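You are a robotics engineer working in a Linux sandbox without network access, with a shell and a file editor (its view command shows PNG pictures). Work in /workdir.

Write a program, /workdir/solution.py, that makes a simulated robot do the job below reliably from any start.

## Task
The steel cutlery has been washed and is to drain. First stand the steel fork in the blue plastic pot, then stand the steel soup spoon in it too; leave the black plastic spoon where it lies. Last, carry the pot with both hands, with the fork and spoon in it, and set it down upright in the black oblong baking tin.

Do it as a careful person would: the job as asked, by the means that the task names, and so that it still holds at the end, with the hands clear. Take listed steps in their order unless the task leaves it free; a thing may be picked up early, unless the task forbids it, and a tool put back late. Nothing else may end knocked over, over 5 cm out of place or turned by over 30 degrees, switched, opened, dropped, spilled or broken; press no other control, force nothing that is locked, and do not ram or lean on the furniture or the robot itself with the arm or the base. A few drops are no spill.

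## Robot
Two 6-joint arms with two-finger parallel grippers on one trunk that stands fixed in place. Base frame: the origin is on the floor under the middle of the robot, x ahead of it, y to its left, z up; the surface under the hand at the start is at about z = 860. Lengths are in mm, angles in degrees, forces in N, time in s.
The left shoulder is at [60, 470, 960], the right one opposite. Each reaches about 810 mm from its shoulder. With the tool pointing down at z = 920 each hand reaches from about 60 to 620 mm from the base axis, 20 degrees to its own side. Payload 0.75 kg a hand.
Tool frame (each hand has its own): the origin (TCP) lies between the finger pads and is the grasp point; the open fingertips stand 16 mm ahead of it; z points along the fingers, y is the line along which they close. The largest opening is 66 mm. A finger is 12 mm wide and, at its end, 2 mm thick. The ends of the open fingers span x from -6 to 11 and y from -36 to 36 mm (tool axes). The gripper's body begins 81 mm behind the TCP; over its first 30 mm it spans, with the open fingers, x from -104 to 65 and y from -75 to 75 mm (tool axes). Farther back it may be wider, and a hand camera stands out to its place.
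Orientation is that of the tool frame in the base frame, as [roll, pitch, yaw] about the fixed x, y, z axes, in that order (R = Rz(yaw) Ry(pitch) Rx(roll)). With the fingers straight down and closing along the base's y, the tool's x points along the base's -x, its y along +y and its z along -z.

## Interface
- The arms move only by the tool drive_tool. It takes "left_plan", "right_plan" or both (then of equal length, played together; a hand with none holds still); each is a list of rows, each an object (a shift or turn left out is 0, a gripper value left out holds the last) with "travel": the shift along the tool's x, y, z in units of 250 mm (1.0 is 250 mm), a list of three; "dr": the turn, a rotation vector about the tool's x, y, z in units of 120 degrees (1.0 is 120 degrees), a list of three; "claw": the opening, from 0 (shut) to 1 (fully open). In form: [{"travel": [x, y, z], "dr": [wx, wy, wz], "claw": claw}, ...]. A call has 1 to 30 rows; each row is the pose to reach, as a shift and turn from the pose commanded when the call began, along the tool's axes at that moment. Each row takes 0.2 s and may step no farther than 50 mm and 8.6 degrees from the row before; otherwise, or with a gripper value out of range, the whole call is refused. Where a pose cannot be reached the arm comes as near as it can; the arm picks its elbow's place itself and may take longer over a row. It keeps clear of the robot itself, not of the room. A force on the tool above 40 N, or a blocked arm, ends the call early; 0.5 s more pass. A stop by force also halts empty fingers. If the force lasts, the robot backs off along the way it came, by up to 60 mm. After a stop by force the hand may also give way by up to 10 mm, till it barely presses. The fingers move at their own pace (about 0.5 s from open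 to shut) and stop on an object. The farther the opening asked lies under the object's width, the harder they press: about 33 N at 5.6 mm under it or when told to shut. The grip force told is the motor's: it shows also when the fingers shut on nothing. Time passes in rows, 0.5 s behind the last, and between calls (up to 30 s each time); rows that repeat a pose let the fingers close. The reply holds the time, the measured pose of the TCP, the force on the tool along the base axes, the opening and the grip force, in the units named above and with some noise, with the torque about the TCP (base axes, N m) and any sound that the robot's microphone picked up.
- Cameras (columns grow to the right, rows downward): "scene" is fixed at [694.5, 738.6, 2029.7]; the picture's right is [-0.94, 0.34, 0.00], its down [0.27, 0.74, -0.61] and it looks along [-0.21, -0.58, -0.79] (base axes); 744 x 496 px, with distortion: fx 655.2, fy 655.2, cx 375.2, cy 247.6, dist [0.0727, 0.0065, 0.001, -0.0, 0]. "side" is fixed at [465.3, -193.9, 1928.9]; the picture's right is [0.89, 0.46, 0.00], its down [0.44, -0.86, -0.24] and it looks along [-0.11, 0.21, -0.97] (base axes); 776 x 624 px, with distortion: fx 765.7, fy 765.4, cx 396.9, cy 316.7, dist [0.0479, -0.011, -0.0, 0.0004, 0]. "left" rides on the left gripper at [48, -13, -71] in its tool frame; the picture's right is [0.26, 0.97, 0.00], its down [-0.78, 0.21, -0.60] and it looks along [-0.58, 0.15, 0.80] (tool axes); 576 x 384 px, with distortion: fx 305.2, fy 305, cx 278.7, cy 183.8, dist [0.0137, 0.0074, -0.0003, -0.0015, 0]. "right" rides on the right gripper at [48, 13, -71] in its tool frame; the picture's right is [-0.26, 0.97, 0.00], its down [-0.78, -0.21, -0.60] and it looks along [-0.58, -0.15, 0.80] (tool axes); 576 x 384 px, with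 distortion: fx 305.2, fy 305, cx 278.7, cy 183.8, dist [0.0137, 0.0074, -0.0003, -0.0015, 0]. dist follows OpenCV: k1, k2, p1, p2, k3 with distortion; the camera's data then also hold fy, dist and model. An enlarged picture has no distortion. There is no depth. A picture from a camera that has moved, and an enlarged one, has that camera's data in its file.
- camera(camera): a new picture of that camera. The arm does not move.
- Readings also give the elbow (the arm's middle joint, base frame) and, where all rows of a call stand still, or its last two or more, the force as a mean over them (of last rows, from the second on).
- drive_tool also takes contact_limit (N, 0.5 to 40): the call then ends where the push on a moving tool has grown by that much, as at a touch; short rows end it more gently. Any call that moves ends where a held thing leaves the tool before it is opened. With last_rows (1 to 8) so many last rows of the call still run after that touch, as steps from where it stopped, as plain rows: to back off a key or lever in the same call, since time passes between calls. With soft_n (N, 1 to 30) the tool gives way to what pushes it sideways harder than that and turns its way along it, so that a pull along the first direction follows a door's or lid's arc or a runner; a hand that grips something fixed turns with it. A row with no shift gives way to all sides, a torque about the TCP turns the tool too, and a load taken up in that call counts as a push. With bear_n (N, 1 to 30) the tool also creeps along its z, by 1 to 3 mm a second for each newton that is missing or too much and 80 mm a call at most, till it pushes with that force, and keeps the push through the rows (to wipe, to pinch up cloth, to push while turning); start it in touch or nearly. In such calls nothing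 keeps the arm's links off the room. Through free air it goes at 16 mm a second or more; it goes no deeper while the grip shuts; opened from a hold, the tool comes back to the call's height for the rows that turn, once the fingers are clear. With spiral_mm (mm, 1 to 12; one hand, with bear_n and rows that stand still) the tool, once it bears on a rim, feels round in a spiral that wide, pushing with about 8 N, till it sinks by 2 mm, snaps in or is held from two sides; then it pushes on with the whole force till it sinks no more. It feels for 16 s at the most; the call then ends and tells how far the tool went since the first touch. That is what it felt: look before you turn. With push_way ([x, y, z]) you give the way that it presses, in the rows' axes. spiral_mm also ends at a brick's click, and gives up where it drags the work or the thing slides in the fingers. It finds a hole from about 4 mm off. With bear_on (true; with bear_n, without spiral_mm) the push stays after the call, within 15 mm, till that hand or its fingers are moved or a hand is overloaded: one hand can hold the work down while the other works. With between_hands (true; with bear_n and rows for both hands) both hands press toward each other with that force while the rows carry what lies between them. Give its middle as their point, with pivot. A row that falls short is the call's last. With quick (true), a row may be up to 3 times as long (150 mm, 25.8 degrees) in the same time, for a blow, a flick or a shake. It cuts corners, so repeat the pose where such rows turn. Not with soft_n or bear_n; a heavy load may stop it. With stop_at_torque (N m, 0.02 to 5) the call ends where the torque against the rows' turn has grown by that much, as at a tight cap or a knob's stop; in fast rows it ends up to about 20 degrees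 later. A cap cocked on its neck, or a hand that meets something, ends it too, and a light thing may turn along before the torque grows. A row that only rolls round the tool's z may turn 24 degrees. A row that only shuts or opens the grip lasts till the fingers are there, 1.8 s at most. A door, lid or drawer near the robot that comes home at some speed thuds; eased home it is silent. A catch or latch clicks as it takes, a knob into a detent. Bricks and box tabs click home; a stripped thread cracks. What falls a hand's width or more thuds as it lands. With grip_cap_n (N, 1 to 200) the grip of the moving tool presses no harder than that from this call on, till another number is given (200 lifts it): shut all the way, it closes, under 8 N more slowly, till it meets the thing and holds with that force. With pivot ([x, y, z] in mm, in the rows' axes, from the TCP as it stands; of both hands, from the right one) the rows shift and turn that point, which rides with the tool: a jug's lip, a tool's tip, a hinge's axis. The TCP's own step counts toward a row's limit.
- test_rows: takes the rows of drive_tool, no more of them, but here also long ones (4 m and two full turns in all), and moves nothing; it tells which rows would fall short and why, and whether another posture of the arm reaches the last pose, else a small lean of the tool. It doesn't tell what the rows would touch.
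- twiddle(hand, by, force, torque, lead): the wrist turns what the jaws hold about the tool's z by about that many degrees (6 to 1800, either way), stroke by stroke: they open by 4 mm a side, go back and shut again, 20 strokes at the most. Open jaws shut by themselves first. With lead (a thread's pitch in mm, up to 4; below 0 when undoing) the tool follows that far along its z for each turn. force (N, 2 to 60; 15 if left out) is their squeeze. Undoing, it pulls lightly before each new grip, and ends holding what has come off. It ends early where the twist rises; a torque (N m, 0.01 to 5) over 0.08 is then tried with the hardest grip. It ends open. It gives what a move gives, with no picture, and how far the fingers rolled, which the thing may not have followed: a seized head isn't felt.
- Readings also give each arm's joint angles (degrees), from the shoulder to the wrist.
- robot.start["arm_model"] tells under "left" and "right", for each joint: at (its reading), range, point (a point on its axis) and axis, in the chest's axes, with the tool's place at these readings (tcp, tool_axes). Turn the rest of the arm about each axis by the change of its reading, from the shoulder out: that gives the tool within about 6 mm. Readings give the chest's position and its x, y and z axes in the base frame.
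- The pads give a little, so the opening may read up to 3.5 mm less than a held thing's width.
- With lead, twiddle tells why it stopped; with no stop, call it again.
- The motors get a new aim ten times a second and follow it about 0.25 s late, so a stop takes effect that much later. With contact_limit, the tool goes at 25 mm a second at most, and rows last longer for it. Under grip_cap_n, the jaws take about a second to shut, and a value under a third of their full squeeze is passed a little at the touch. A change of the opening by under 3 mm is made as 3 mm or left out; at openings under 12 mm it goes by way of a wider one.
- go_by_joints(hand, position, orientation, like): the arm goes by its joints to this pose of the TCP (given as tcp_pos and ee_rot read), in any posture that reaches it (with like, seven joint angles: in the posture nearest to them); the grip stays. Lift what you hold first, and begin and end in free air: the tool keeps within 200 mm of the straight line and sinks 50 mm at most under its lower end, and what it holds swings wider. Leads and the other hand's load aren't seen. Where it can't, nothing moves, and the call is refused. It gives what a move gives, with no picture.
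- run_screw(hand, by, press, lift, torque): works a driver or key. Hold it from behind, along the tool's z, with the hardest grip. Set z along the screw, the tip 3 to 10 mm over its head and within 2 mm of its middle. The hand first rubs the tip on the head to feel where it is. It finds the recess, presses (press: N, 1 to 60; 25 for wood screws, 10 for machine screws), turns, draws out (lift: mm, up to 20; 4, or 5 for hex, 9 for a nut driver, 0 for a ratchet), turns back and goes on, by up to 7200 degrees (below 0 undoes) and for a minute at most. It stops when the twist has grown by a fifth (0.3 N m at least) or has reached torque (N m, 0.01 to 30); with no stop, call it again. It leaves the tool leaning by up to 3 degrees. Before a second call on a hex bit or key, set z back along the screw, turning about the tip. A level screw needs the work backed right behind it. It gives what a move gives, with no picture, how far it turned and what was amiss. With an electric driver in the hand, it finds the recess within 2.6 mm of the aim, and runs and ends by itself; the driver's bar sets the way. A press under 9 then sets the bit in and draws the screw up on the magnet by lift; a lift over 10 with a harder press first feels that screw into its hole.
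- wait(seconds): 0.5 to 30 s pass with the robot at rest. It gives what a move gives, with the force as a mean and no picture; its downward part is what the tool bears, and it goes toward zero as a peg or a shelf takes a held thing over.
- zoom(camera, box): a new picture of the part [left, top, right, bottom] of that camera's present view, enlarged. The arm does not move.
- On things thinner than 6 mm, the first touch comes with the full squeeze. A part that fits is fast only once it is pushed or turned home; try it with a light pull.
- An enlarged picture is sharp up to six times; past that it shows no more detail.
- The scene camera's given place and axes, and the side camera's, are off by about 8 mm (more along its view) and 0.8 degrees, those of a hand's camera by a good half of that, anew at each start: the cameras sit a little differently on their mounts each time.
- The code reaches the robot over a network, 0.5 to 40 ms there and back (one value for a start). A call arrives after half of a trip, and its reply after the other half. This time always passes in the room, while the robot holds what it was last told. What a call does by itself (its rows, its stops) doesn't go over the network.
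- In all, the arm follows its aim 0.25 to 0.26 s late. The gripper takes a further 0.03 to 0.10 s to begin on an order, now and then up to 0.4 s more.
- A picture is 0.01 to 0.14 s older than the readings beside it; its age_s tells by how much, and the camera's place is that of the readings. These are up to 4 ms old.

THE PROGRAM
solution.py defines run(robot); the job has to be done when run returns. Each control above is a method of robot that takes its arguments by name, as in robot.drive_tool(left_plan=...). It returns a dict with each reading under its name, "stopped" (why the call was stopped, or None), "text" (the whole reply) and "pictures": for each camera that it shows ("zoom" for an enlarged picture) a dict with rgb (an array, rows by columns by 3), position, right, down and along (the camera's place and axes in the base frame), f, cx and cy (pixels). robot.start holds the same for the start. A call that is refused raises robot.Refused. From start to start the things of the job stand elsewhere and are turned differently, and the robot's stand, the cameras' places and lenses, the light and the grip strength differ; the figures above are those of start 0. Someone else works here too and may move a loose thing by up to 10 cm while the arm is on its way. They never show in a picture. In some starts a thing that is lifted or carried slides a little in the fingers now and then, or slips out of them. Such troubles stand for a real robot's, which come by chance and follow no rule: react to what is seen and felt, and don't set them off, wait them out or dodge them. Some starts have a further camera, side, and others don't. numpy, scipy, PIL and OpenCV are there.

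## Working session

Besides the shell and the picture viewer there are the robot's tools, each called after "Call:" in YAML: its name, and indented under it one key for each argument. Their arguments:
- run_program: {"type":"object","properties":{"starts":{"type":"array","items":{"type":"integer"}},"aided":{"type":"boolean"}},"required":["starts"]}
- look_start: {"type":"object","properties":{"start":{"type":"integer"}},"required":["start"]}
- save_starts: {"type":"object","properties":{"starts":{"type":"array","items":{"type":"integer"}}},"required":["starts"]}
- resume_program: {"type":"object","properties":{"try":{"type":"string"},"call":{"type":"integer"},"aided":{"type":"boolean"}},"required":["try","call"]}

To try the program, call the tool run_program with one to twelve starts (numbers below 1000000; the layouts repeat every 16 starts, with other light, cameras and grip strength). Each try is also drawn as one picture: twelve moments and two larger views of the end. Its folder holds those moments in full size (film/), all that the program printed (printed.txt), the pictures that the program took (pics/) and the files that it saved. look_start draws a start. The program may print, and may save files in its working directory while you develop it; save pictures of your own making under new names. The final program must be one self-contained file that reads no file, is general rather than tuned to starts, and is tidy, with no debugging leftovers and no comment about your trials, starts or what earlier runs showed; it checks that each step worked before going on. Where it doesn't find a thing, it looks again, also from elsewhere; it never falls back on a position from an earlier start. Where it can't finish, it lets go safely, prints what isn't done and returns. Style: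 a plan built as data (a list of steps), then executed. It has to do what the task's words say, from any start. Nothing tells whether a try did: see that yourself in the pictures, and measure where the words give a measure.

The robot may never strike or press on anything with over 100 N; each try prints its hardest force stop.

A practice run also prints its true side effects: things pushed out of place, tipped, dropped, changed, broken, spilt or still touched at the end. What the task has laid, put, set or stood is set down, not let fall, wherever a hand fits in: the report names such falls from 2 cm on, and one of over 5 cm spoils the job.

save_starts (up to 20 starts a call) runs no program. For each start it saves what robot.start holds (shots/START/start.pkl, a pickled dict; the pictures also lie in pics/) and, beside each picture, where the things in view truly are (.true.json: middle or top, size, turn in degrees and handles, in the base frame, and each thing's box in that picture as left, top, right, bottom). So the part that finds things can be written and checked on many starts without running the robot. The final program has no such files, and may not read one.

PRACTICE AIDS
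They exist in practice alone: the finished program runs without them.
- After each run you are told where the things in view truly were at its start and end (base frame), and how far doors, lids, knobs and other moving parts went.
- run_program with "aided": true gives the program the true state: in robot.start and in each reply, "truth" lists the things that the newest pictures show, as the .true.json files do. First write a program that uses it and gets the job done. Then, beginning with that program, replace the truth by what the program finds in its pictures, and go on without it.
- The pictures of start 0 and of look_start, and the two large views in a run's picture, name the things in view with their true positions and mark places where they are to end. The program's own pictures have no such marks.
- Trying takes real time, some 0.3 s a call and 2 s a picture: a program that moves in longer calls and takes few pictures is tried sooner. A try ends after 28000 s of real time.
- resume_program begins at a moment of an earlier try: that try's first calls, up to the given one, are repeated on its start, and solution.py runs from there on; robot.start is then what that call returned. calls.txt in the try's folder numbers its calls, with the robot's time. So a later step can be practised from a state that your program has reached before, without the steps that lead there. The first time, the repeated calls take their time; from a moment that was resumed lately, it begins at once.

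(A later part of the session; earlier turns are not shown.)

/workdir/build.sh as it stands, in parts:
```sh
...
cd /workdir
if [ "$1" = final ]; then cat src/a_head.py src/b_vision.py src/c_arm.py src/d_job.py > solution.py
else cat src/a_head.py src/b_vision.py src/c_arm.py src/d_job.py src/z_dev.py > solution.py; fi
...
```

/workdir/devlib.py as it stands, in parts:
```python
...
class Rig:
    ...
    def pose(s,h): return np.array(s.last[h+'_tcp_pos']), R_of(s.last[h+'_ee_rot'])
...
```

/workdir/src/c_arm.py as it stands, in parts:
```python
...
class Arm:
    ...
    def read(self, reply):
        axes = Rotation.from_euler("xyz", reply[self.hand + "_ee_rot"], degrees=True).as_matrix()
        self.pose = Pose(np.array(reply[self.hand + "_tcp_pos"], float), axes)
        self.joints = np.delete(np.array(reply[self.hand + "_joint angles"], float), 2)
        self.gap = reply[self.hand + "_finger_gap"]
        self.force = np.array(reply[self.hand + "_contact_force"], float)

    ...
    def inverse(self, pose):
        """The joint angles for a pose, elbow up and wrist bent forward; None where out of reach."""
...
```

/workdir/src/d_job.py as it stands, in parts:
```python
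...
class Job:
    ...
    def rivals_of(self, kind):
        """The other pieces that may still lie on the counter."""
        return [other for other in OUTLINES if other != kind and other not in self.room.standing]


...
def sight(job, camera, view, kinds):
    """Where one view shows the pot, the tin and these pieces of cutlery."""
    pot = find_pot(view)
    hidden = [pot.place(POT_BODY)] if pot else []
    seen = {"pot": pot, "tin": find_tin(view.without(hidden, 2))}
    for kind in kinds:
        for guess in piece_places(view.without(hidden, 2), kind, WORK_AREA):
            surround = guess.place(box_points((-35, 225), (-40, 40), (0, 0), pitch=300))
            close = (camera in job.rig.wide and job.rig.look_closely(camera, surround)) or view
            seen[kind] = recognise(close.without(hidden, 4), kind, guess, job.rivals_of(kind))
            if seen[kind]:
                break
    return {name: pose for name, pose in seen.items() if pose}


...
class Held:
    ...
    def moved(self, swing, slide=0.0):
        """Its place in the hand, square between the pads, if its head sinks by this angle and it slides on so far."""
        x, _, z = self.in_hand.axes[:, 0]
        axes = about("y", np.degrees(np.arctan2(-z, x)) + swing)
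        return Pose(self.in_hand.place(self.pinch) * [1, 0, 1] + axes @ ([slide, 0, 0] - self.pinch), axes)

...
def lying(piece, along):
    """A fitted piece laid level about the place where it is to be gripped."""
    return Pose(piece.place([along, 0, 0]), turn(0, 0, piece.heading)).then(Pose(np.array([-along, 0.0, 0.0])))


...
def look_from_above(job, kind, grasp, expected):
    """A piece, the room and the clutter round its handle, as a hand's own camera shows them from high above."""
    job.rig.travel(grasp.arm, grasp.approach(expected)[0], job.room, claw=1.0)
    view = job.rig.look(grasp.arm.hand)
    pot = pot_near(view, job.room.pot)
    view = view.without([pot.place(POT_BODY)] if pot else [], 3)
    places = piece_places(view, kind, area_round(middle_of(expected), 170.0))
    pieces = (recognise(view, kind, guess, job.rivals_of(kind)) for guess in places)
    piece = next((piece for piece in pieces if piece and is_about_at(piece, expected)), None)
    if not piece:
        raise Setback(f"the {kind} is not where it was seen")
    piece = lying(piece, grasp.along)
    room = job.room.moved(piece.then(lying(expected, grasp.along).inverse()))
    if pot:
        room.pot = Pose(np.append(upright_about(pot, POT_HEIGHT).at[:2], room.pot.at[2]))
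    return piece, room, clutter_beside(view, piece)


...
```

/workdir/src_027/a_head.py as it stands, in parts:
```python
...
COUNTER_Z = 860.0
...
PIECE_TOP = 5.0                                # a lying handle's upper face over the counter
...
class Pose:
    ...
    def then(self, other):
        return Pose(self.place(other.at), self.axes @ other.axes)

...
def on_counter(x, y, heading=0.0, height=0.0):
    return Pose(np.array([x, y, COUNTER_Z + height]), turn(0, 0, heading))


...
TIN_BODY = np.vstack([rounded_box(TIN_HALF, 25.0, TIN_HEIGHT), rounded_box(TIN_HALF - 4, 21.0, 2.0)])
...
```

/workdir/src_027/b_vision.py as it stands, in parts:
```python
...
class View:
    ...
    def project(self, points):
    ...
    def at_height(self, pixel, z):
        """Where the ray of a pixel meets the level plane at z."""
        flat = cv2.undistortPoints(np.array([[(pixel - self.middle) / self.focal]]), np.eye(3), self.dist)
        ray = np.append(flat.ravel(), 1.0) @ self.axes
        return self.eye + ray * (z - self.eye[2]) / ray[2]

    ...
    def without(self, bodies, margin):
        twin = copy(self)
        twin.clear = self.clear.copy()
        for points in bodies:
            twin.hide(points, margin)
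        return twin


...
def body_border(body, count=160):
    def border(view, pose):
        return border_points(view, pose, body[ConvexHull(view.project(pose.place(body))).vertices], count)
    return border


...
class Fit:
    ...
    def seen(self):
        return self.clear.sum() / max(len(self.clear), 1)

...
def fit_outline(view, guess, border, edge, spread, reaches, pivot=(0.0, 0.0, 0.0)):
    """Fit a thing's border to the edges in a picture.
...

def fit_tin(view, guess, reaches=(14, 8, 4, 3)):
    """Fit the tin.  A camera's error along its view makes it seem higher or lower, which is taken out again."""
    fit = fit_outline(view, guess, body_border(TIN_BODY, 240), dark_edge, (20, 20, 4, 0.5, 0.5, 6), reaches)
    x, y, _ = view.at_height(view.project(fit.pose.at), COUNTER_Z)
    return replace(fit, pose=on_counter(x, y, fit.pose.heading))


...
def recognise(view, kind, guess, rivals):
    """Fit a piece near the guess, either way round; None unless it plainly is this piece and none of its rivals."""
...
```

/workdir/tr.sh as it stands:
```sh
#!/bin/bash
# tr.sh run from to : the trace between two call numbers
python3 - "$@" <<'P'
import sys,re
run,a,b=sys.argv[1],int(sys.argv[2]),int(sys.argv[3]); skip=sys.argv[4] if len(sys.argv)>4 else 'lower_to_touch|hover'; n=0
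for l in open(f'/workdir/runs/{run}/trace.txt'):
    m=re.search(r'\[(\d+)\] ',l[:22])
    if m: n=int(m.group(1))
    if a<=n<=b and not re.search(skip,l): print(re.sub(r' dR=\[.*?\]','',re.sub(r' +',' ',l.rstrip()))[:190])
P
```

```bash
cd /workdir && ./tr.sh 028_start3 20 200 'lower_to_touch|hover|recognise.*None|best_of|shift_pot|find_pot' | cut -c1-170 | head -130
```

```text
[20] t=159.6 travel<park<survey l n=8 p=[ 120.8 329.3 1075.2] d=[ 0.8 -0.7 0.2] F=[1.3, -8.8, 6.7] gap=66.0 g=0.1
 [21] survey [] -> {tin: <[638.5 -20. 860. ] h77 t0.0>, spoon: <[ 307.8 -126.6 871.7] h-37 t2.3>, pot: <[361.7 -97. 859.9] h-0 t0.0>}
 [21] choose_grasp [] -> Grasp(right s118 a-20)
[22] t=167.7 travel<look_from_above<home_in r n=24 p=[ 343.9 -154.5 1038. ] d=[-0.5 0. 0.5] F=[-11.1, -11.4, -6.0] gap=66.0 g=0.0
Could not pick up the spoon: the spoon is not where it was seen.
== pick up the spoon
[24] t=170.4 move<rise<park r n=3 p=[ 343.8 -155.1 1060. ] d=[-0.6 -0.6 0. ] F=[-10.4, -12.4, -8.0] gap=66.0 g=0.2
[25] t=175.8 travel<park<survey r n=24 p=[ 120.7 -329.4 1075.7] d=[0.7 0.6 0.7] F=[5.0, 8.9, 6.3] gap=66.0 g=0.0
[39] t=185.9 travel<viewpoints<survey l n=16 p=[ 189.9 200.7 1149.9] d=[-0.1 0.7 -0.1] F=[-1.6, 10.6, -9.6] gap=66.0 g=0.1
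[41] t=194.1 travel<viewpoints<survey l n=24 p=[ 189.9 30. 1150.8] d=[-0.1 -0. 0.8] F=[-4.8, 24.9, -18.6] gap=66.0 g=0.1
 [42] recognise ['spoon'] -> <[ 308.8 -127.2 869.5] h-38 t2.5>
[43] t=203.0 travel<park<survey l n=30 p=[ 131.3 303.7 1099.5] d=[ 11.3 -26.3 24.5] F=[1.5, -8.2, 7.1] gap=66.0 g=0.0
[44] t=205.1 travel<park<survey l n=8 p=[ 120.3 329. 1075.7] d=[ 0.3 -1. 0.7] F=[2.0, -8.9, 7.0] gap=66.0 g=0.0
 [45] survey [] -> {tin: <[641.6 -25.4 860. ] h78 t0.0>, spoon: <[ 308.8 -127.2 869.5] h-38 t2.5>, pot: <[ 361.2 -106.1 860. ] h-0 t0.0>}
 [45] choose_grasp [] -> None
Could not pick up the spoon: no hand can get at the handle.
== take the pot, which is in the way
 [47] survey [] -> {pot: <[361.7 -96.9 859.9] h-0 t0.0>, tin: <[638.6 -20. 860. ] h77 t0.0>}
 [47] choose_headings [] -> {left: -110, right: 70}
[48] t=215.6 travel<take_pot l n=30 p=[ 353.7 22.9 1073.6] d=[-48.3 9.1 10.9] F=[-13.7, 10.0, -2.5] gap=66.0 g=0.0
[49] t=217.9 travel<take_pot l n=8 p=[ 402.5 13.9 1062.1] d=[ 0.5 0.1 -0.6] F=[-9.3, 5.0, -0.6] gap=66.0 g=0.1
[50] t=224.4 travel<take_pot r n=30 p=[ 192.3 -179.2 1069.4] d=[-129.1 28.3 6.6] F=[0.5, -1.6, 6.0] gap=66.0 g=0.0
[51] t=228.6 travel<take_pot r n=18 p=[ 322.4 -208.1 1062.3] d=[ 1. -0.6 -0.5] F=[1.1, -0.5, 6.7] gap=66.0 g=0.0
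[54] t=231.3 move<settle<take_pot l n=10 p=[403.6 14.7 952.6] d=[ 1.6 0.9 -0.1] F=[2.9, -0.5, 4.9] gap=66.0 g=0.1
[54] t=231.3 move<settle<take_pot r n=10 p=[ 322.9 -208.2 953.5] d=[ 1.5 -0.7 0.7] F=[1.9, 1.2, 7.1] gap=66.0 g=0.1
[59] t=234.7 move<settle<take_pot l n=8 p=[359.3 -50.7 929.3] d=[ 0.3 0.2 -0.1] F=[-11.4, 13.1, 4.2] gap=66.0 g=0.0
[59] t=234.7 move<settle<take_pot r n=8 p=[ 329.9 -178.5 946.2] d=[ 0.4 0. -0.5] F=[-8.2, -7.6, 3.6] gap=66.0 g=0.1
[62] t=237.1 move<settle<take_pot l n=5 p=[355.8 -67.2 939.4] d=[0.4 1. 0.3] F=[-12.4, 14.0, 3.3] gap=66.0 g=0.1
[62] t=237.1 move<settle<take_pot r n=5 p=[ 336. -162.6 946.8] d=[ 0.2 -0.5 -1.1] F=[-8.5, -8.1, 2.8] gap=66.0 g=0.0
[65] t=240.2 move<take_pot l n=5 p=[353.9 -75. 939.1] d=[ 1.3 0.8 -0. ] F=[-12.0, 15.0, 2.7] gap=66.0 g=0.1
[65] t=240.2 move<take_pot r n=5 p=[ 338.3 -154.7 948.2] d=[-0.2 -0.2 0.3] F=[-8.1, -8.0, 3.0] gap=66.0 g=0.1
[66] t=241.6 move<press_in_place<take_pot l n=4 p=[352.8 -76.8 939.4] d=[-0.4 -1.4 0.3] F=[-10.6, 19.4, 3.0] gap=66.0 g=0.0
[66] t=241.6 move<press_in_place<take_pot r n=4 p=[ 338.4 -154. 948.2] d=[0.5 0.9 0.3] F=[-9.8, -9.3, 5.7] gap=66.0 g=0.1
[67] t=242.9 move<press_in_place<take_pot l n=4 p=[353.1 -76.9 939.3] d=[ 0.2 -0.6 0.2] F=[-10.0, 21.2, 3.6] gap=66.0 g=0.0
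[67] t=242.9 move<press_in_place<take_pot r n=4 p=[ 338.7 -153.9 948.2] d=[0.4 0.1 0.3] F=[-10.5, -14.2, 5.5] gap=66.0 g=0.1
[68] t=244.3 move<press_in_place<take_pot l n=4 p=[353.6 -76.8 939.4] d=[ 0.8 -0.2 0.3] F=[-6.6, 20.4, 2.5] gap=66.0 g=0.4
[68] t=244.3 move<press_in_place<take_pot r n=4 p=[ 339. -153.6 948.2] d=[0.6 0.1 0.3] F=[-10.5, -15.2, 5.0] gap=66.0 g=0.3
== set the pot aside
[69] t=245.3 move<take_up_friction<lift_pot l n=2 p=[353.4 -77. 939.4] d=[ 0.6 -0.4 -2.2] F=[3.6, 8.0, -8.6] gap=66.0 g=0.3
[69] t=245.3 move<take_up_friction<lift_pot r n=2 p=[ 338.7 -153.9 948.5] d=[ 0.3 -0.2 -1.9] F=[-2.5, -8.5, -13.0] gap=66.0 g=0.1
[70] t=246.3 move<take_up_friction<lift_pot l n=2 p=[353.3 -76.9 940.6] d=[ 0.5 -0.3 -3.5] F=[10.3, 1.8, -7.5] gap=66.0 g=0.1
[70] t=246.3 move<take_up_friction<lift_pot r n=2 p=[ 339.1 -153.9 949.8] d=[ 0.7 -0.2 -3.1] F=[-3.3, -9.4, -12.9] gap=66.0 g=0.3
[71] t=247.2 move<take_up_friction<lift_pot l n=2 p=[353.3 -76.9 943.2] d=[ 0.5 -0.3 -3.4] F=[8.5, 3.7, -9.6] gap=66.0 g=0.2
[71] t=247.2 move<take_up_friction<lift_pot r n=2 p=[ 338.9 -153.6 950.1] d=[ 0.5 0.1 -2.8] F=[-2.6, -9.1, -11.8] gap=66.0 g=0.1
 TRUTH [73] fork ([382.0, -114.0, 950.0], 178.0, 57) [868.0, 1032.0]
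 TRUTH [73] cutlery pot ([362.0, -111.0, 927.0], -99.0, 4) [866.0, 988.0]
 TRUTH [74] fork ([382.0, -114.0, 951.0], 178.0, 57) [869.0, 1032.0]
 [74] steady meant=[361.7 -96.9 867. ] h0 force 2.2 slid -1.7 trims [array([ 0.8, -0.9, -1.5]), array([ 0.6, -0.7, -0.8])]
 TRUTH [76] fork ([382.0, -115.0, 957.0], -178.0, 56) [876.0, 1039.0]
 TRUTH [76] cutlery pot ([363.0, -114.0, 935.0], -99.0, 1) [876.0, 993.0]
 TRUTH [77] fork ([382.0, -115.0, 958.0], -178.0, 56) [876.0, 1039.0]
 [77] steady meant=[361.7 -96.9 876.1] h0 force 0.7 slid -0.4 trims [array([ 0.1, 0.8, -0.7]), array([ 0.3, 0.4, -0. ])]
 TRUTH [79] fork ([382.0, -114.0, 970.0], -179.0, 57) [888.0, 1052.0]
 TRUTH [79] cutlery pot ([363.0, -112.0, 947.0], -99.0, 2) [888.0, 1006.0]
 [80] steady meant=[361.7 -96.9 887.9] h0 force 0.7 slid -1.7 trims [array([ 0.1, -0.9, 0. ]), array([ 0.1, -1. , -0.7])]
 TRUTH [82] fork ([381.0, -115.0, 984.0], -178.0, 57) [902.0, 1066.0]
 TRUTH [82] cutlery pot ([362.0, -113.0, 961.0], -99.0, 1) [903.0, 1020.0]
 [83] steady meant=[361.7 -96.9 903.3] h0 force -0.4 slid -1.2 trims [array([ 0.3, -0.2, 0.5]), array([ 0.2, -0.3, -0.1])]
 TRUTH [85] fork ([381.0, -115.0, 996.0], -180.0, 57) [915.0, 1078.0]
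 TRUTH [85] cutlery pot ([362.0, -113.0, 973.0], -99.0, 2) [914.0, 1033.0]
 TRUTH [86] fork ([381.0, -115.0, 997.0], -180.0, 57) [915.0, 1078.0]
 [86] steady meant=[361.7 -96.9 915. ] h0 force 0.3 slid -2.2 trims [array([-0. , -0.6, 0.2]), array([ 0.1, -0.7, -0.4])]
 TRUTH [88] fork ([389.0, -94.0, 998.0], -180.0, 57) [916.0, 1080.0]
 TRUTH [88] cutlery pot ([370.0, -92.0, 975.0], -99.0, 2) [915.0, 1034.0]
 [89] steady meant=[369.7 -74.1 915. ] h0 force 1.5 slid -2.1 trims [array([ 0.2, 0.1, -0.6]), array([ 0.1, 0.2, -0.9])]
 TRUTH [91] fork ([398.0, -70.0, 997.0], 175.0, 58) [915.0, 1080.0]
 TRUTH [91] cutlery pot ([379.0, -66.0, 974.0], -99.0, 6) [911.0, 1037.0]
 [92] steady meant=[377.8 -51.3 915. ] h0 force 0.9 slid 0.5 trims [array([-0.2, 0.6, -1.8]), array([-0.4, 0.9, 0.9])]
 TRUTH [94] fork ([405.0, -47.0, 997.0], 180.0, 58) [914.0, 1080.0]
 TRUTH [94] cutlery pot ([386.0, -45.0, 973.0], -98.0, 3) [912.0, 1034.0]
 [95] steady meant=[385.8 -28.5 915. ] h0 force 0.3 slid 0.2 trims [array([ 0. , 0.9, -1. ]), array([-0.2, 1.1, 0.7])]
 TRUTH [97] fork ([413.0, -24.0, 996.0], -176.0, 57) [914.0, 1079.0]
 TRUTH [97] cutlery pot ([393.0, -22.0, 973.0], -98.0, 1) [914.0, 1031.0]
 [98] steady meant=[393.9 -5.6 915. ] h0 force 0.3 slid 0.1 trims [array([ 0.2, 0.4, -0.4]), array([0.2, 0.3, 0.2])]
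 TRUTH [100] fork ([421.0, -1.0, 996.0], -174.0, 57) [913.0, 1078.0]
 TRUTH [100] cutlery pot ([401.0, 0.0, 972.0], -98.0, 1) [913.0, 1032.0]
 TRUTH [101] fork ([421.0, 0.0, 995.0], -174.0, 57) [913.0, 1078.0]
 [101] steady meant=[401.9 17.2 915. ] h0 force -0.3 slid 0.4 trims [array([0.3, 0. , 0.4]), array([ 0.4, -0. , -0. ])]
 TRUTH [103] fork ([429.0, 22.0, 996.0], -174.0, 57) [913.0, 1078.0]
 TRUTH [103] cutlery pot ([410.0, 23.0, 972.0], -98.0, 1) [914.0, 1031.0]
 [104] steady meant=[410. 40. 915.] h0 force -0.2 slid 0.4 trims [array([-0. , 0. , 0.2]), array([-0.2, 0.1, 0. ])]
 TRUTH [106] fork ([430.0, 24.0, 987.0], -176.0, 58) [904.0, 1070.0]
 TRUTH [106] cutlery pot ([410.0, 25.0, 964.0], -98.0, 1) [905.0, 1023.0]
 TRUTH [107] cutlery pot ([410.0, 25.0, 963.0], -98.0, 1) [904.0, 1023.0]
 [107] steady meant=[410. 40. 903.3] h0 force 2.6 slid 0.7 trims [array([ 0.1, -0.8, -1.6]), array([-0.3, -0.7, -1. ])]
 TRUTH [109] fork ([430.0, 22.0, 973.0], -171.0, 57) [890.0, 1055.0]
 TRUTH [109] cutlery pot ([411.0, 22.0, 949.0], -98.0, 3) [889.0, 1010.0]
 TRUTH [110] fork ([430.0, 22.0, 972.0], -171.0, 57) [890.0, 1055.0]
 [110] steady meant=[410. 40. 891.7] h0 force 0.4 slid 0.3 trims [array([-0. , -0.3, 0.3]), array([-0.1, -0.1, -0.7])]
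 TRUTH [112] fork ([430.0, 23.0, 962.0], -175.0, 58) [879.0, 1044.0]
 TRUTH [112] cutlery pot ([411.0, 24.0, 938.0], -98.0, 1) [880.0, 997.0]
 TRUTH [113] fork ([430.0, 23.0, 961.0], -175.0, 58) [879.0, 1044.0]
 [113] steady meant=[410. 40. 880.] h0 force 0.8 slid 0.5 trims [array([ 0.1, -0.2, -0.4]), array([-0. , -0.2, -0.4])]
 TRUTH [115] fork ([430.0, 23.0, 957.0], -174.0, 58) [875.0, 1040.0]
 TRUTH [115] cutlery pot ([411.0, 23.0, 934.0], -98.0, 1) [875.0, 993.0]
 TRUTH [116] fork ([430.0, 22.0, 956.0], -173.0, 57) [874.0, 1039.0]
 TRUTH [116] cutlery pot ([411.0, 22.0, 933.0], -98.0, 2) [874.0, 993.0]
 [116] steady meant=[410. 40. 876.] h0 force 0.1 slid 0.7 trims [array([ 0.2, -0.1, 0.1]), array([ 0.1, -0.3, -0.2])]
 TRUTH [118] fork ([431.0, 22.0, 953.0], -174.0, 57) [871.0, 1036.0]
 TRUTH [118] cutlery pot ([411.0, 23.0, 930.0], -98.0, 1) [871.0, 989.0]
 [119] steady meant=[410. 40. 872.] h0 force 0.7 slid 0.5 trims [array([-0.2, -0.1, -0.2]), array([ 0.1, -0.3, -0.5])]
 TRUTH [121] fork ([431.0, 22.0, 948.0], -173.0, 57) [866.0, 1030.0]
 TRUTH [121] cutlery pot ([412.0, 22.0, 925.0], -98.0, 2) [865.0, 985.0]
 [122] steady meant=[410. 40. 868.] h0 force -0.4 slid 0.5 trims [array([-0.1, 0. , 0.5]), array([-0.1, 0.1, -0.2])]
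 TRUTH [124] fork ([431.0, 22.0, 944.0], -174.0, 57) [862.0, 1026.0]
 TRUTH [124] cutlery pot ([412.0, 22.0, 921.0], -98.0, 1) [862.0, 980.0]
 [125] steady meant=[410. 40. 864.] h0 force -0.6 slid 0.4 trims [array([-0.1, 0.3, 0.5]), array([-0.1, 0.3, 0.2])]
 TRUTH [127] fork ([432.0, 22.0, 942.0], -174.0, 57) [859.0, 1024.0]
 TRUTH [127] cutlery pot ([412.0, 23.0, 918.0], -98.0, 1) [859.0, 977.0]
 [128] steady meant=[410. 40. 860.] h0 force 1.1 slid 0.4 trims [array([-0.1, -0.1, -0.5]), array([-0.2, 0. , -0.6])]
 TRUTH [130] fork ([432.0, 22.0, 941.0], -174.0, 57) [859.0, 1023.0]
 TRUTH [130] cutlery pot ([413.0, 23.0, 918.0], -98.0, 1) [860.0, 976.0]
 TRUTH [131] fork ([432.0, 22.0, 941.0], -175.0, 57) [859.0, 1023.0]
 [131] steady meant=[410. 40. 856.] h0 force 4.6 slid 0.3 trims [array([-0.5, -0.1, -2.3]), array([-0.7, 0.4, -2.4])]
 TRUTH [133] fork ([433.0, 22.0, 941.0], -175.0, 57) [859.0, 1022.0]
 TRUTH [133] cutlery pot ([414.0, 23.0, 918.0], -98.0, 0) [860.0, 975.0]
 [134] steady meant=[410. 40. 852.] h0 force 8.1 slid -0.2 trims [array([-1. , -0.1, -4.1]), array([-0.9, 0.4, -4. ])]
[135] t=287.5 move<back_away<let_go_of_pot l n=4 p=[410.7 73.1 936.6] d=[ 0.5 -0.5 -2.1] F=[15.1, -10.0, -7.1] gap=66.0 g=0.0
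[135] t=287.5 move<back_away<let_go_of_pot r n=4 p=[385.2 -31.3 946.4] d=[ 1.5 0.3 -1.3] F=[10.1, 11.8, -7.2] gap=66.0 g=0.1
[136] t=289.3 move<back_away<let_go_of_pot l n=6 p=[420.1 101.5 956.9] d=[ 0. -0.4 -1.8] F=[14.5, -9.0, -6.4] gap=66.0 g=0.0
[136] t=289.3 move<back_away<let_go_of_pot r n=6 p=[373.8 -59.1 966.2] d=[ 0.6 0.6 -1.5] F=[9.9, 11.5, -6.7] gap=66.0 g=0.2
== pick up the spoon
[137] t=291.2 move<rise<park l n=7 p=[ 420.3 101.9 1056.8] d=[ 0.2 0. -3.2] F=[-0.3, -0.2, -8.1] gap=66.0 g=0.2
[138] t=297.8 travel<park<survey l n=30 p=[ 121.4 299.1 1078. ] d=[ 1.4 -30.9 3. ] F=[5.8, -8.5, 5.0] gap=66.0 g=0.1
[139] t=299.9 travel<park<survey l n=8 p=[ 120. 329.8 1075. ] d=[-0. -0.2 0. ] F=[4.0, -8.6, 3.9] gap=66.0 g=0.1
[141] t=302.4 move<rise<park r n=6 p=[ 374.2 -59.9 1057.6] d=[ 1. -0.2 -2.4] F=[2.8, -0.1, -9.6] gap=66.0 g=0.1
[142] t=309.0 travel<park<survey r n=30 p=[ 119.5 -137.5 1090. ] d=[ -0.5 192.5 15. ] F=[6.8, 11.4, 3.1] gap=66.0 g=0.0
[143] t=314.8 travel<park<survey r n=26 p=[ 119.5 -329. 1075. ] d=[-0.5 1. -0. ] F=[1.9, 9.2, 6.0] gap=66.0 g=0.1
 [147] recognise ['spoon'] -> <[ 277.1 -120. 846. ] h-35 t3.6>
 [147] survey [] -> {pot: <[412.7 35.4 859.9] h-0 t0.0>, tin: <[638.6 -20. 860. ] h77 t0.0>, spoon: <[ 277.1 -120. 846. ] h-35 t3.6>}
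```

View /workdir/runs/028_start3/film.png

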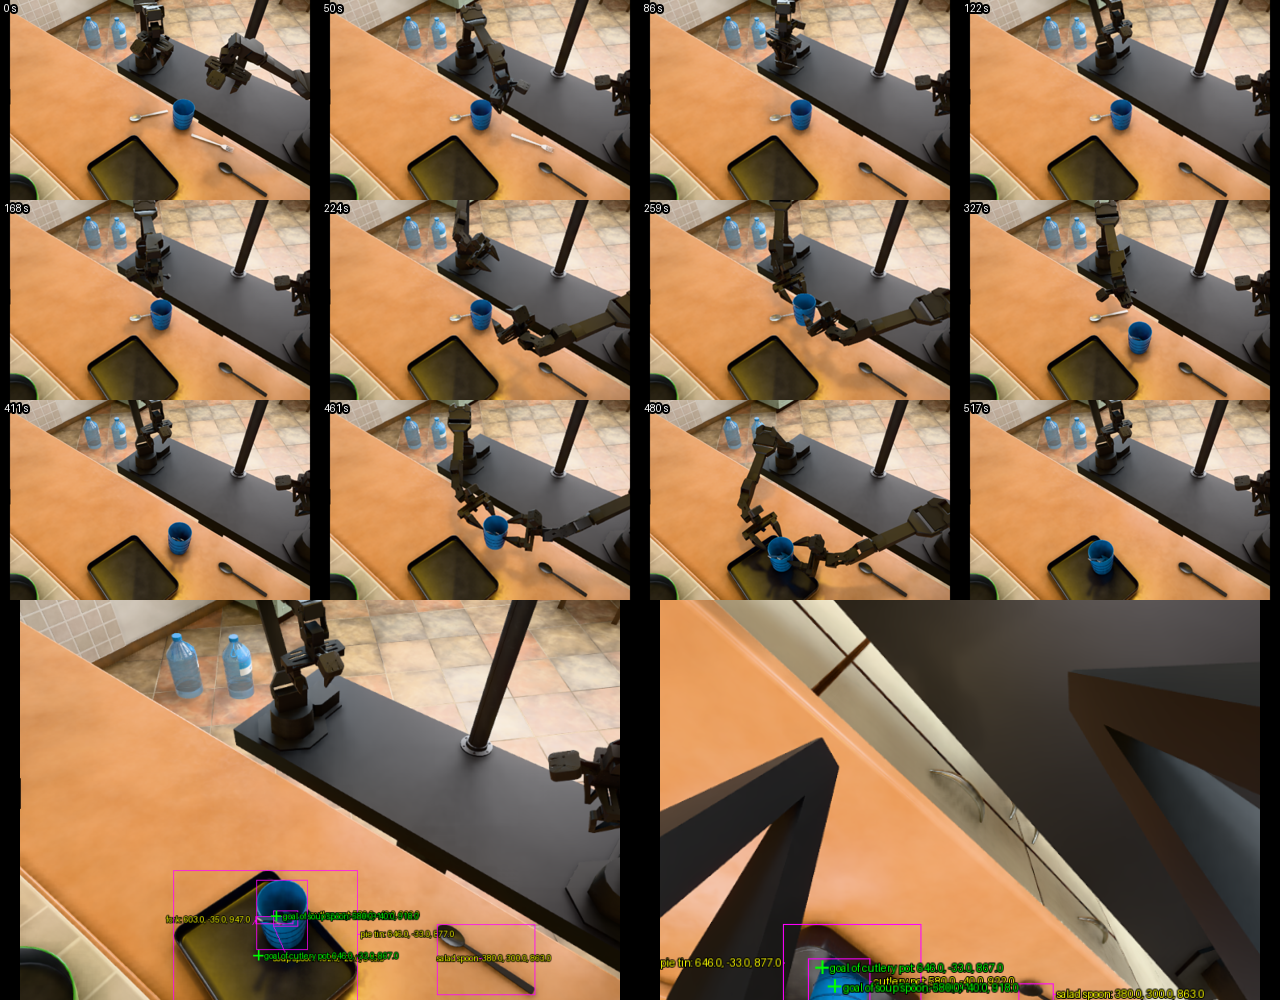

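```bash
cd /workdir && python3 - <<'E'
p='src/b_vision.py'; s=open(p).read()
def rep(a,b):
    global s
    assert s.count(a)==1,(s.count(a),a)
    s=s.replace(a,b)
rep('''def fit_tin(view, guess, reaches=(14, 8, 4, 3)):
    """Fit the tin.  A camera's error along its view makes it seem higher or lower, which is taken out again."""
    fit = fit_outline(view, guess, body_border(TIN_BODY, 240), dark_edge, (20, 20, 4, 0.5, 0.5, 6), reaches)
    x, y, _ = view.at_height(view.project(fit.pose.at), COUNTER_Z)
    return replace(fit, pose=on_counter(x, y, fit.pose.heading))
''','''def grounded(view, pose, height=0.0):
    """A fitted pose brought back to the counter, from which a camera's error along its view has taken it."""
    x, y, _ = view.at_height(view.project(pose.at), COUNTER_Z + height)
    return on_counter(x, y, pose.heading, height)


def fit_tin(view, guess, reaches=(14, 8, 4, 3)):
    fit = fit_outline(view, guess, body_border(TIN_BODY, 240), dark_edge, (20, 20, 4, 0.5, 0.5, 6), reaches)
    return replace(fit, pose=grounded(view, fit.pose))
''')
open(p,'w').write(s)
p='src/d_job.py'; s=open(p).read()
rep('''            seen[kind] = recognise(close.without(hidden, 4), kind, guess, job.rivals_of(kind))
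            if seen[kind]:
                break
''','''            piece = recognise(close.without(hidden, 4), kind, guess, job.rivals_of(kind))
            if piece:
                seen[kind] = grounded(view, piece, PIECE_TOP)
                break
''')
rep('''    room = job.room.moved(piece.then(lying(expected, grasp.along).inverse()))
''','''    room = job.room.moved(piece.then(expected.inverse()))
''')
open(p,'w').write(s)
E
./build.sh
```

```text
1874 solution.py
```

Call:
run_program:
  starts: [33,35,37,38,41,42,45,46,47,48,50,52]
  aided: true

```text
start 33: the program ran to its end; ended at 321 s after 265 calls; force stops 0; side effects: none; picture: runs/029_start33/film.png
truly, at the start (base frame, mm): fork middle [273.0, 229.0, 863.0], turned 102.0 degrees; cutlery pot middle [374.0, 100.0, 918.0], turned -90.0 degrees; soup spoon middle [275.0, -124.0, 863.0], turned -107.0 degrees; pie tin middle [620.0, 81.0, 877.0], turned 101.0 degrees; salad spoon middle [344.0, 400.0, 863.0], turned -90.0 degrees
truly, at the end (base frame, mm): fork middle [593.0, 47.0, 947.0], turned 165.0 degrees; cutlery pot middle [569.0, 50.0, 922.0], turned -88.0 degrees; soup spoon middle [584.0, 39.0, 946.0], turned 157.0 degrees; pie tin middle [620.0, 81.0, 877.0], turned 101.0 degrees; salad spoon middle [344.0, 400.0, 863.0], turned -90.0 degrees
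[265] The pot stands in the tin with the fork and the spoon in it.

start 35: the program ran to its end; ended at 457 s after 361 calls; force stops 0; side effects: none; picture: runs/029_start35/film.png
truly, at the start (base frame, mm): fork middle [309.0, 127.0, 863.0], turned 104.0 degrees; cutlery pot middle [302.0, -37.0, 918.0], turned -100.0 degrees; soup spoon middle [366.0, -187.0, 863.0], turned -35.0 degrees; pie tin middle [646.0, -33.0, 877.0], turned 78.0 degrees; salad spoon middle [380.0, 300.0, 863.0], turned -90.0 degrees
truly, at the end (base frame, mm): fork middle [603.0, -52.0, 945.0], turned 124.0 degrees; cutlery pot middle [585.0, -40.0, 922.0], turned -113.0 degrees; soup spoon middle [603.0, -31.0, 946.0], turned -168.0 degrees; pie tin middle [646.0, -33.0, 877.0], turned 78.0 degrees; salad spoon middle [380.0, 300.0, 863.0], turned -90.0 degrees
truly, parts that move: utensil drawer slides from 0 (shut) to 351 (open) mm: 0 at the start, 0 to 0 on the way, 0 at the end
[16] Could not pick up the fork: the pot has been moved.
[53] Could not stand the fork in the pot: the fork has swung in the fingers.
[89] Could not stand the fork in the pot: this grip on the fork will not do.
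[361] The pot stands in the tin with the fork and the spoon in it.

start 37: the program ran to its end; ended at 298 s after 253 calls; force stops 0; side effects: none; picture: runs/029_start37/film.png
truly, at the start (base frame, mm): fork middle [364.0, 225.0, 863.0], turned -12.0 degrees; cutlery pot middle [265.0, 132.0, 918.0], turned -4.0 degrees; soup spoon middle [309.0, -162.0, 863.0], turned 174.0 degrees; pie tin middle [571.0, 24.0, 877.0], turned -86.0 degrees; salad spoon middle [324.0, 400.0, 863.0], turned -90.0 degrees
truly, at the end (base frame, mm): fork middle [560.0, 32.0, 946.0], turned 174.0 degrees; cutlery pot middle [539.0, 26.0, 922.0], turned -3.0 degrees; soup spoon middle [555.0, 33.0, 947.0], turned -142.0 degrees; pie tin middle [571.0, 24.0, 877.0], turned -86.0 degrees; salad spoon middle [324.0, 400.0, 863.0], turned -90.0 degrees
truly, parts that move: utensil drawer slides from 0 (shut) to 351 (open) mm: 0 at the start, 0 to 0 on the way, 0 at the end
[253] The pot stands in the tin with the fork and the spoon in it.

start 38: the program ran to its end; ended at 359 s after 285 calls; force stops 0; side effects: none; picture: runs/029_start38/film.png
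truly, at the start (base frame, mm): fork middle [258.0, 180.0, 863.0], turned 86.0 degrees; cutlery pot middle [387.0, 50.0, 918.0], turned -90.0 degrees; soup spoon middle [361.0, -145.0, 863.0], turned 75.0 degrees; pie tin middle [575.0, -36.0, 877.0], turned 88.0 degrees; salad spoon middle [357.0, 350.0, 863.0], turned -90.0 degrees
truly, at the end (base frame, mm): fork middle [560.0, -53.0, 946.0], turned 159.0 degrees; cutlery pot middle [539.0, -54.0, 922.0], turned -89.0 degrees; soup spoon middle [551.0, -37.0, 945.0], turned -142.0 degrees; pie tin middle [575.0, -36.0, 877.0], turned 88.0 degrees; salad spoon middle [357.0, 350.0, 863.0], turned -90.0 degrees
[101] STOP time: 143.6 | left_tcp_pos: [119.2, 331.6, 1074.8] | left_ee_rot: [179.9, 0.0, 113.0] | left_contact_force: [1.8, -0.4, 1.5] | left_wrist_torque: [0.28, 0.11, -0.06] | left_finger_gap: 66.0 | left_gripper_force: 0.1 | left_jo
[101] Could not pick up the spoon: stopped in row 6 (right hand): the held thing left the tool; the commanded pose is now the measured one.
[102] Could not stand the spoon in the pot: the spoon is not in the hand.
[285] The pot stands in the tin with the fork and the spoon in it.

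start 41: the program ran to its end; ended at 375 s after 306 calls; force stops 0; side effects: none; picture: runs/029_start41/film.png
truly, at the start (base frame, mm): fork middle [294.0, 180.0, 863.0], turned -90.0 degrees; cutlery pot middle [387.0, 103.0, 918.0], turned 108.0 degrees; soup spoon middle [369.0, -168.0, 863.0], turned -95.0 degrees; pie tin middle [594.0, 80.0, 877.0], turned -90.0 degrees; salad spoon middle [324.0, 350.0, 863.0], turned -90.0 degrees
truly, at the end (base frame, mm): fork middle [577.0, 68.0, 946.0], turned 177.0 degrees; cutlery pot middle [557.0, 61.0, 922.0], turned 108.0 degrees; soup spoon middle [568.0, 75.0, 946.0], turned -138.0 degrees; pie tin middle [594.0, 80.0, 877.0], turned -91.0 degrees; salad spoon middle [324.0, 350.0, 863.0], turned -90.0 degrees
truly, parts that move: cutlery drawer slides from 0 (shut) to 351 (open) mm: 0 at the start, 0 to 0 on the way, 0 at the end; utensil drawer slides from 0 (shut) to 351 (open) mm: 0 at the start, 0 to 0 on the way, 0 at the end
[18] Could not pick up the fork: the fork is no longer under the hand.
[125] STOP time: 158.9 | left_tcp_pos: [119.4, 331.7, 1075.4] | left_ee_rot: [-180.0, -0.1, 113.1] | left_contact_force: [0.0, 1.4, 1.0] | left_wrist_torque: [0.24, 0.1, 0.01] | left_finger_gap: 65.7 | left_gripper_force: 0.0 | left_joi
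[125] Could not pick up the spoon: stopped in row 8 (right hand): the held thing left the tool; the commanded pose is now the measured one.
[126] Could not stand the spoon in the pot: the spoon is not in the hand.
[306] The pot stands in the tin with the fork and the spoon in it.

start 42: the program ran to its end; ended at 304 s after 221 calls; force stops 0; side effects: cutlery pot tipped; cutlery pot was let fall 4 cm into its place; picture: runs/029_start42/film.png
truly, at the start (base frame, mm): fork middle [303.0, 180.0, 863.0], turned -90.0 degrees; cutlery pot middle [386.0, 129.0, 918.0], turned -17.0 degrees; soup spoon middle [427.0, -106.0, 863.0], turned 92.0 degrees; pie tin middle [605.0, 119.0, 877.0], turned -90.0 degrees; salad spoon middle [333.0, 350.0, 863.0], turned -90.0 degrees; drinking bottle cap middle [600.0, 510.0, 1077.0], turned -90.0 degrees
truly, at the end (base frame, mm): fork middle [626.0, 64.0, 869.0], turned -179.0 degrees; cutlery pot middle [584.0, 65.0, 907.0], turned -80.0 degrees; soup spoon middle [623.0, 74.0, 874.0], turned -160.0 degrees; pie tin middle [605.0, 119.0, 877.0], turned -90.0 degrees; salad spoon middle [333.0, 350.0, 863.0], turned -90.0 degrees
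[202] Could not set the pot down in the tin: the pot is no longer between the hands.
[221] The pot stands in the tin with the fork and the spoon in it.

start 45: the program ran to its end; ended at 332 s after 261 calls; force stops 0; side effects: none; picture: runs/029_start45/film.png
truly, at the start (base frame, mm): fork middle [290.0, 156.0, 863.0], turned 10.0 degrees; cutlery pot middle [353.0, 50.0, 918.0], turned -90.0 degrees; soup spoon middle [291.0, -184.0, 863.0], turned -104.0 degrees; pie tin middle [603.0, 39.0, 877.0], turned 86.0 degrees; salad spoon middle [323.0, 350.0, 863.0], turned -90.0 degrees
truly, at the end (base frame, mm): fork middle [583.0, 48.0, 947.0], turned -179.0 degrees; cutlery pot middle [562.0, 41.0, 922.0], turned -81.0 degrees; soup spoon middle [574.0, 54.0, 947.0], turned -146.0 degrees; pie tin middle [603.0, 39.0, 877.0], turned 86.0 degrees; salad spoon middle [323.0, 350.0, 863.0], turned -90.0 degrees
truly, parts that move: utensil drawer slides from 0 (shut) to 351 (open) mm: 0 at the start, 0 to 0 on the way, 0 at the end; cutlery drawer slides from 0 (shut) to 351 (open) mm: 0 at the start, 0 to 0 on the way, 0 at the end
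[261] The pot stands in the tin with the fork and the spoon in it.

start 46: the program ran to its end; ended at 284 s after 242 calls; force stops 0; side effects: none; picture: runs/029_start46/film.png
truly, at the start (base frame, mm): fork middle [263.0, 169.0, 863.0], turned -154.0 degrees; cutlery pot middle [366.0, 50.0, 918.0], turned -90.0 degrees; soup spoon middle [313.0, -117.0, 863.0], turned 67.0 degrees; pie tin middle [588.0, 65.0, 877.0], turned 104.0 degrees; salad spoon middle [336.0, 350.0, 863.0], turned -90.0 degrees
truly, at the end (base frame, mm): fork middle [567.0, 56.0, 945.0], turned 158.0 degrees; cutlery pot middle [546.0, 58.0, 922.0], turned -85.0 degrees; soup spoon middle [559.0, 66.0, 948.0], turned -147.0 degrees; pie tin middle [588.0, 65.0, 877.0], turned 104.0 degrees; salad spoon middle [336.0, 350.0, 863.0], turned -90.0 degrees; mug middle [377.0, 657.0, 905.0], turned -100.0 degrees
truly, parts that move: cutlery drawer slides from 0 (shut) to 351 (open) mm: 0 at the start, 0 to 0 on the way, 0 at the end
[242] The pot stands in the tin with the fork and the spoon in it.

start 47: the program ran to its end; ended at 380 s after 303 calls; force stops 0; side effects: none; picture: runs/029_start47/film.png
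truly, at the start (base frame, mm): fork middle [289.0, 191.0, 863.0], turned -169.0 degrees; cutlery pot middle [386.0, -48.0, 918.0], turned -153.0 degrees; soup spoon middle [244.0, 46.0, 863.0], turned 77.0 degrees; pie tin middle [611.0, -80.0, 877.0], turned -95.0 degrees; salad spoon middle [347.0, 350.0, 863.0], turned -90.0 degrees
truly, at the end (base frame, mm): fork middle [581.0, -52.0, 947.0], turned 153.0 degrees; cutlery pot middle [559.0, -53.0, 922.0], turned -154.0 degrees; soup spoon middle [576.0, -47.0, 947.0], turned -179.0 degrees; pie tin middle [611.0, -80.0, 877.0], turned -95.0 degrees; salad spoon middle [347.0, 350.0, 863.0], turned -90.0 degrees
truly, parts that move: cutlery drawer slides from 0 (shut) to 351 (open) mm: 0 at the start, 0 to 0 on the way, 0 at the end; utensil drawer slides from 0 (shut) to 351 (open) mm: 0 at the start, 0 to 0 on the way, 0 at the end
[186] Could not lift the pot: it slides between the fingers.
[196] Could not see the pot stand in the tin: it stands elsewhere.
[303] The pot stands in the tin with the fork and the spoon in it.

start 48: the program ran to its end; ended at 481 s after 382 calls; force stops 0; side effects: none; picture: runs/029_start48/film.png
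truly, at the start (base frame, mm): fork middle [294.0, 180.0, 863.0], turned -90.0 degrees; cutlery pot middle [372.0, 57.0, 918.0], turned -92.0 degrees; soup spoon middle [368.0, -143.0, 863.0], turned -97.0 degrees; pie tin middle [631.0, 47.0, 877.0], turned 99.0 degrees; salad spoon middle [324.0, 350.0, 863.0], turned -90.0 degrees
truly, at the end (base frame, mm): fork middle [598.0, 47.0, 949.0], turned 160.0 degrees; cutlery pot middle [579.0, 42.0, 922.0], turned -101.0 degrees; soup spoon middle [596.0, 43.0, 947.0], turned -167.0 degrees; pie tin middle [631.0, 47.0, 877.0], turned 99.0 degrees; salad spoon middle [324.0, 350.0, 863.0], turned -90.0 degrees
truly, parts that move: cutlery drawer slides from 0 (shut) to 351 (open) mm: 0 at the start, 0 to 0 on the way, 0 at the end
[27] Could not pick up the fork: the fork is no longer under the hand.
[65] STOP time: 81.3 | left_tcp_pos: [257.0, 303.7, 1050.6] | left_ee_rot: [179.9, 0.0, 86.7] | left_contact_force: [-1.7, -1.3, 0.5] | left_wrist_torque: [0.05, -0.05, 0.03] | left_finger_gap: 0.0 | left_gripper_force: 22.1 | left_joi
[65] Could not stand the fork in the pot: stopped in row 6 (left hand): the held thing left the tool; the commanded pose is now the measured one.
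[66] Could not stand the fork in the pot: the fork is not in the hand.
[261] Could not lift the pot: it slides between the fingers.
[271] Could not see the pot stand in the tin: it stands elsewhere.
[382] The pot stands in the tin with the fork and the spoon in it.

start 50: the program ran to its end; ended at 328 s after 267 calls; force stops 0; side effects: none; picture: runs/029_start50/film.png
truly, at the start (base frame, mm): fork middle [279.0, 187.0, 863.0], turned -89.0 degrees; cutlery pot middle [376.0, 50.0, 918.0], turned -90.0 degrees; soup spoon middle [276.0, -53.0, 862.0], turned 15.0 degrees; pie tin middle [610.0, 13.0, 877.0], turned 0.0 degrees; salad spoon middle [346.0, 350.0, 863.0], turned -90.0 degrees
truly, at the end (base frame, mm): fork middle [562.0, 24.0, 947.0], turned 177.0 degrees; cutlery pot middle [542.0, 13.0, 922.0], turned -91.0 degrees; soup spoon middle [551.0, 32.0, 946.0], turned -143.0 degrees; pie tin middle [610.0, 13.0, 877.0], turned 0.0 degrees; salad spoon middle [346.0, 350.0, 863.0], turned -90.0 degrees
truly, parts that move: cutlery drawer slides from 0 (shut) to 351 (open) mm: 0 at the start, 0 to 0 on the way, 0 at the end; utensil drawer slides from 0 (shut) to 351 (open) mm: 0 at the start, 0 to 0 on the way, 0 at the end
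[24] Could not pick up the fork: the fork is no longer under the hand.
[267] The pot stands in the tin with the fork and the spoon in it.

start 52: the program ran to its end; ended at 295 s after 246 calls; force stops 0; side effects: none; picture: runs/029_start52/film.png
truly, at the start (base frame, mm): fork middle [304.0, 112.0, 863.0], turned -4.0 degrees; cutlery pot middle [356.0, 0.0, 918.0], turned -90.0 degrees; soup spoon middle [311.0, -199.0, 863.0], turned -2.0 degrees; pie tin middle [554.0, -65.0, 877.0], turned -95.0 degrees; salad spoon middle [326.0, 300.0, 863.0], turned -90.0 degrees
truly, at the end (base frame, mm): fork middle [563.0, -38.0, 945.0], turned 160.0 degrees; cutlery pot middle [542.0, -39.0, 922.0], turned -89.0 degrees; soup spoon middle [559.0, -35.0, 947.0], turned -155.0 degrees; pie tin middle [554.0, -65.0, 877.0], turned -95.0 degrees; salad spoon middle [326.0, 300.0, 863.0], turned -90.0 degrees; mug middle [377.0, 607.0, 905.0], turned -100.0 degrees
truly, parts that move: utensil drawer slides from 0 (shut) to 351 (open) mm: 0 at the start, 0 to 0 on the way, 0 at the end; cutlery drawer slides from 0 (shut) to 351 (open) mm: 0 at the start, 0 to 0 on the way, 0 at the end
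[246] The pot stands in the tin with the fork and the spoon in it.
```

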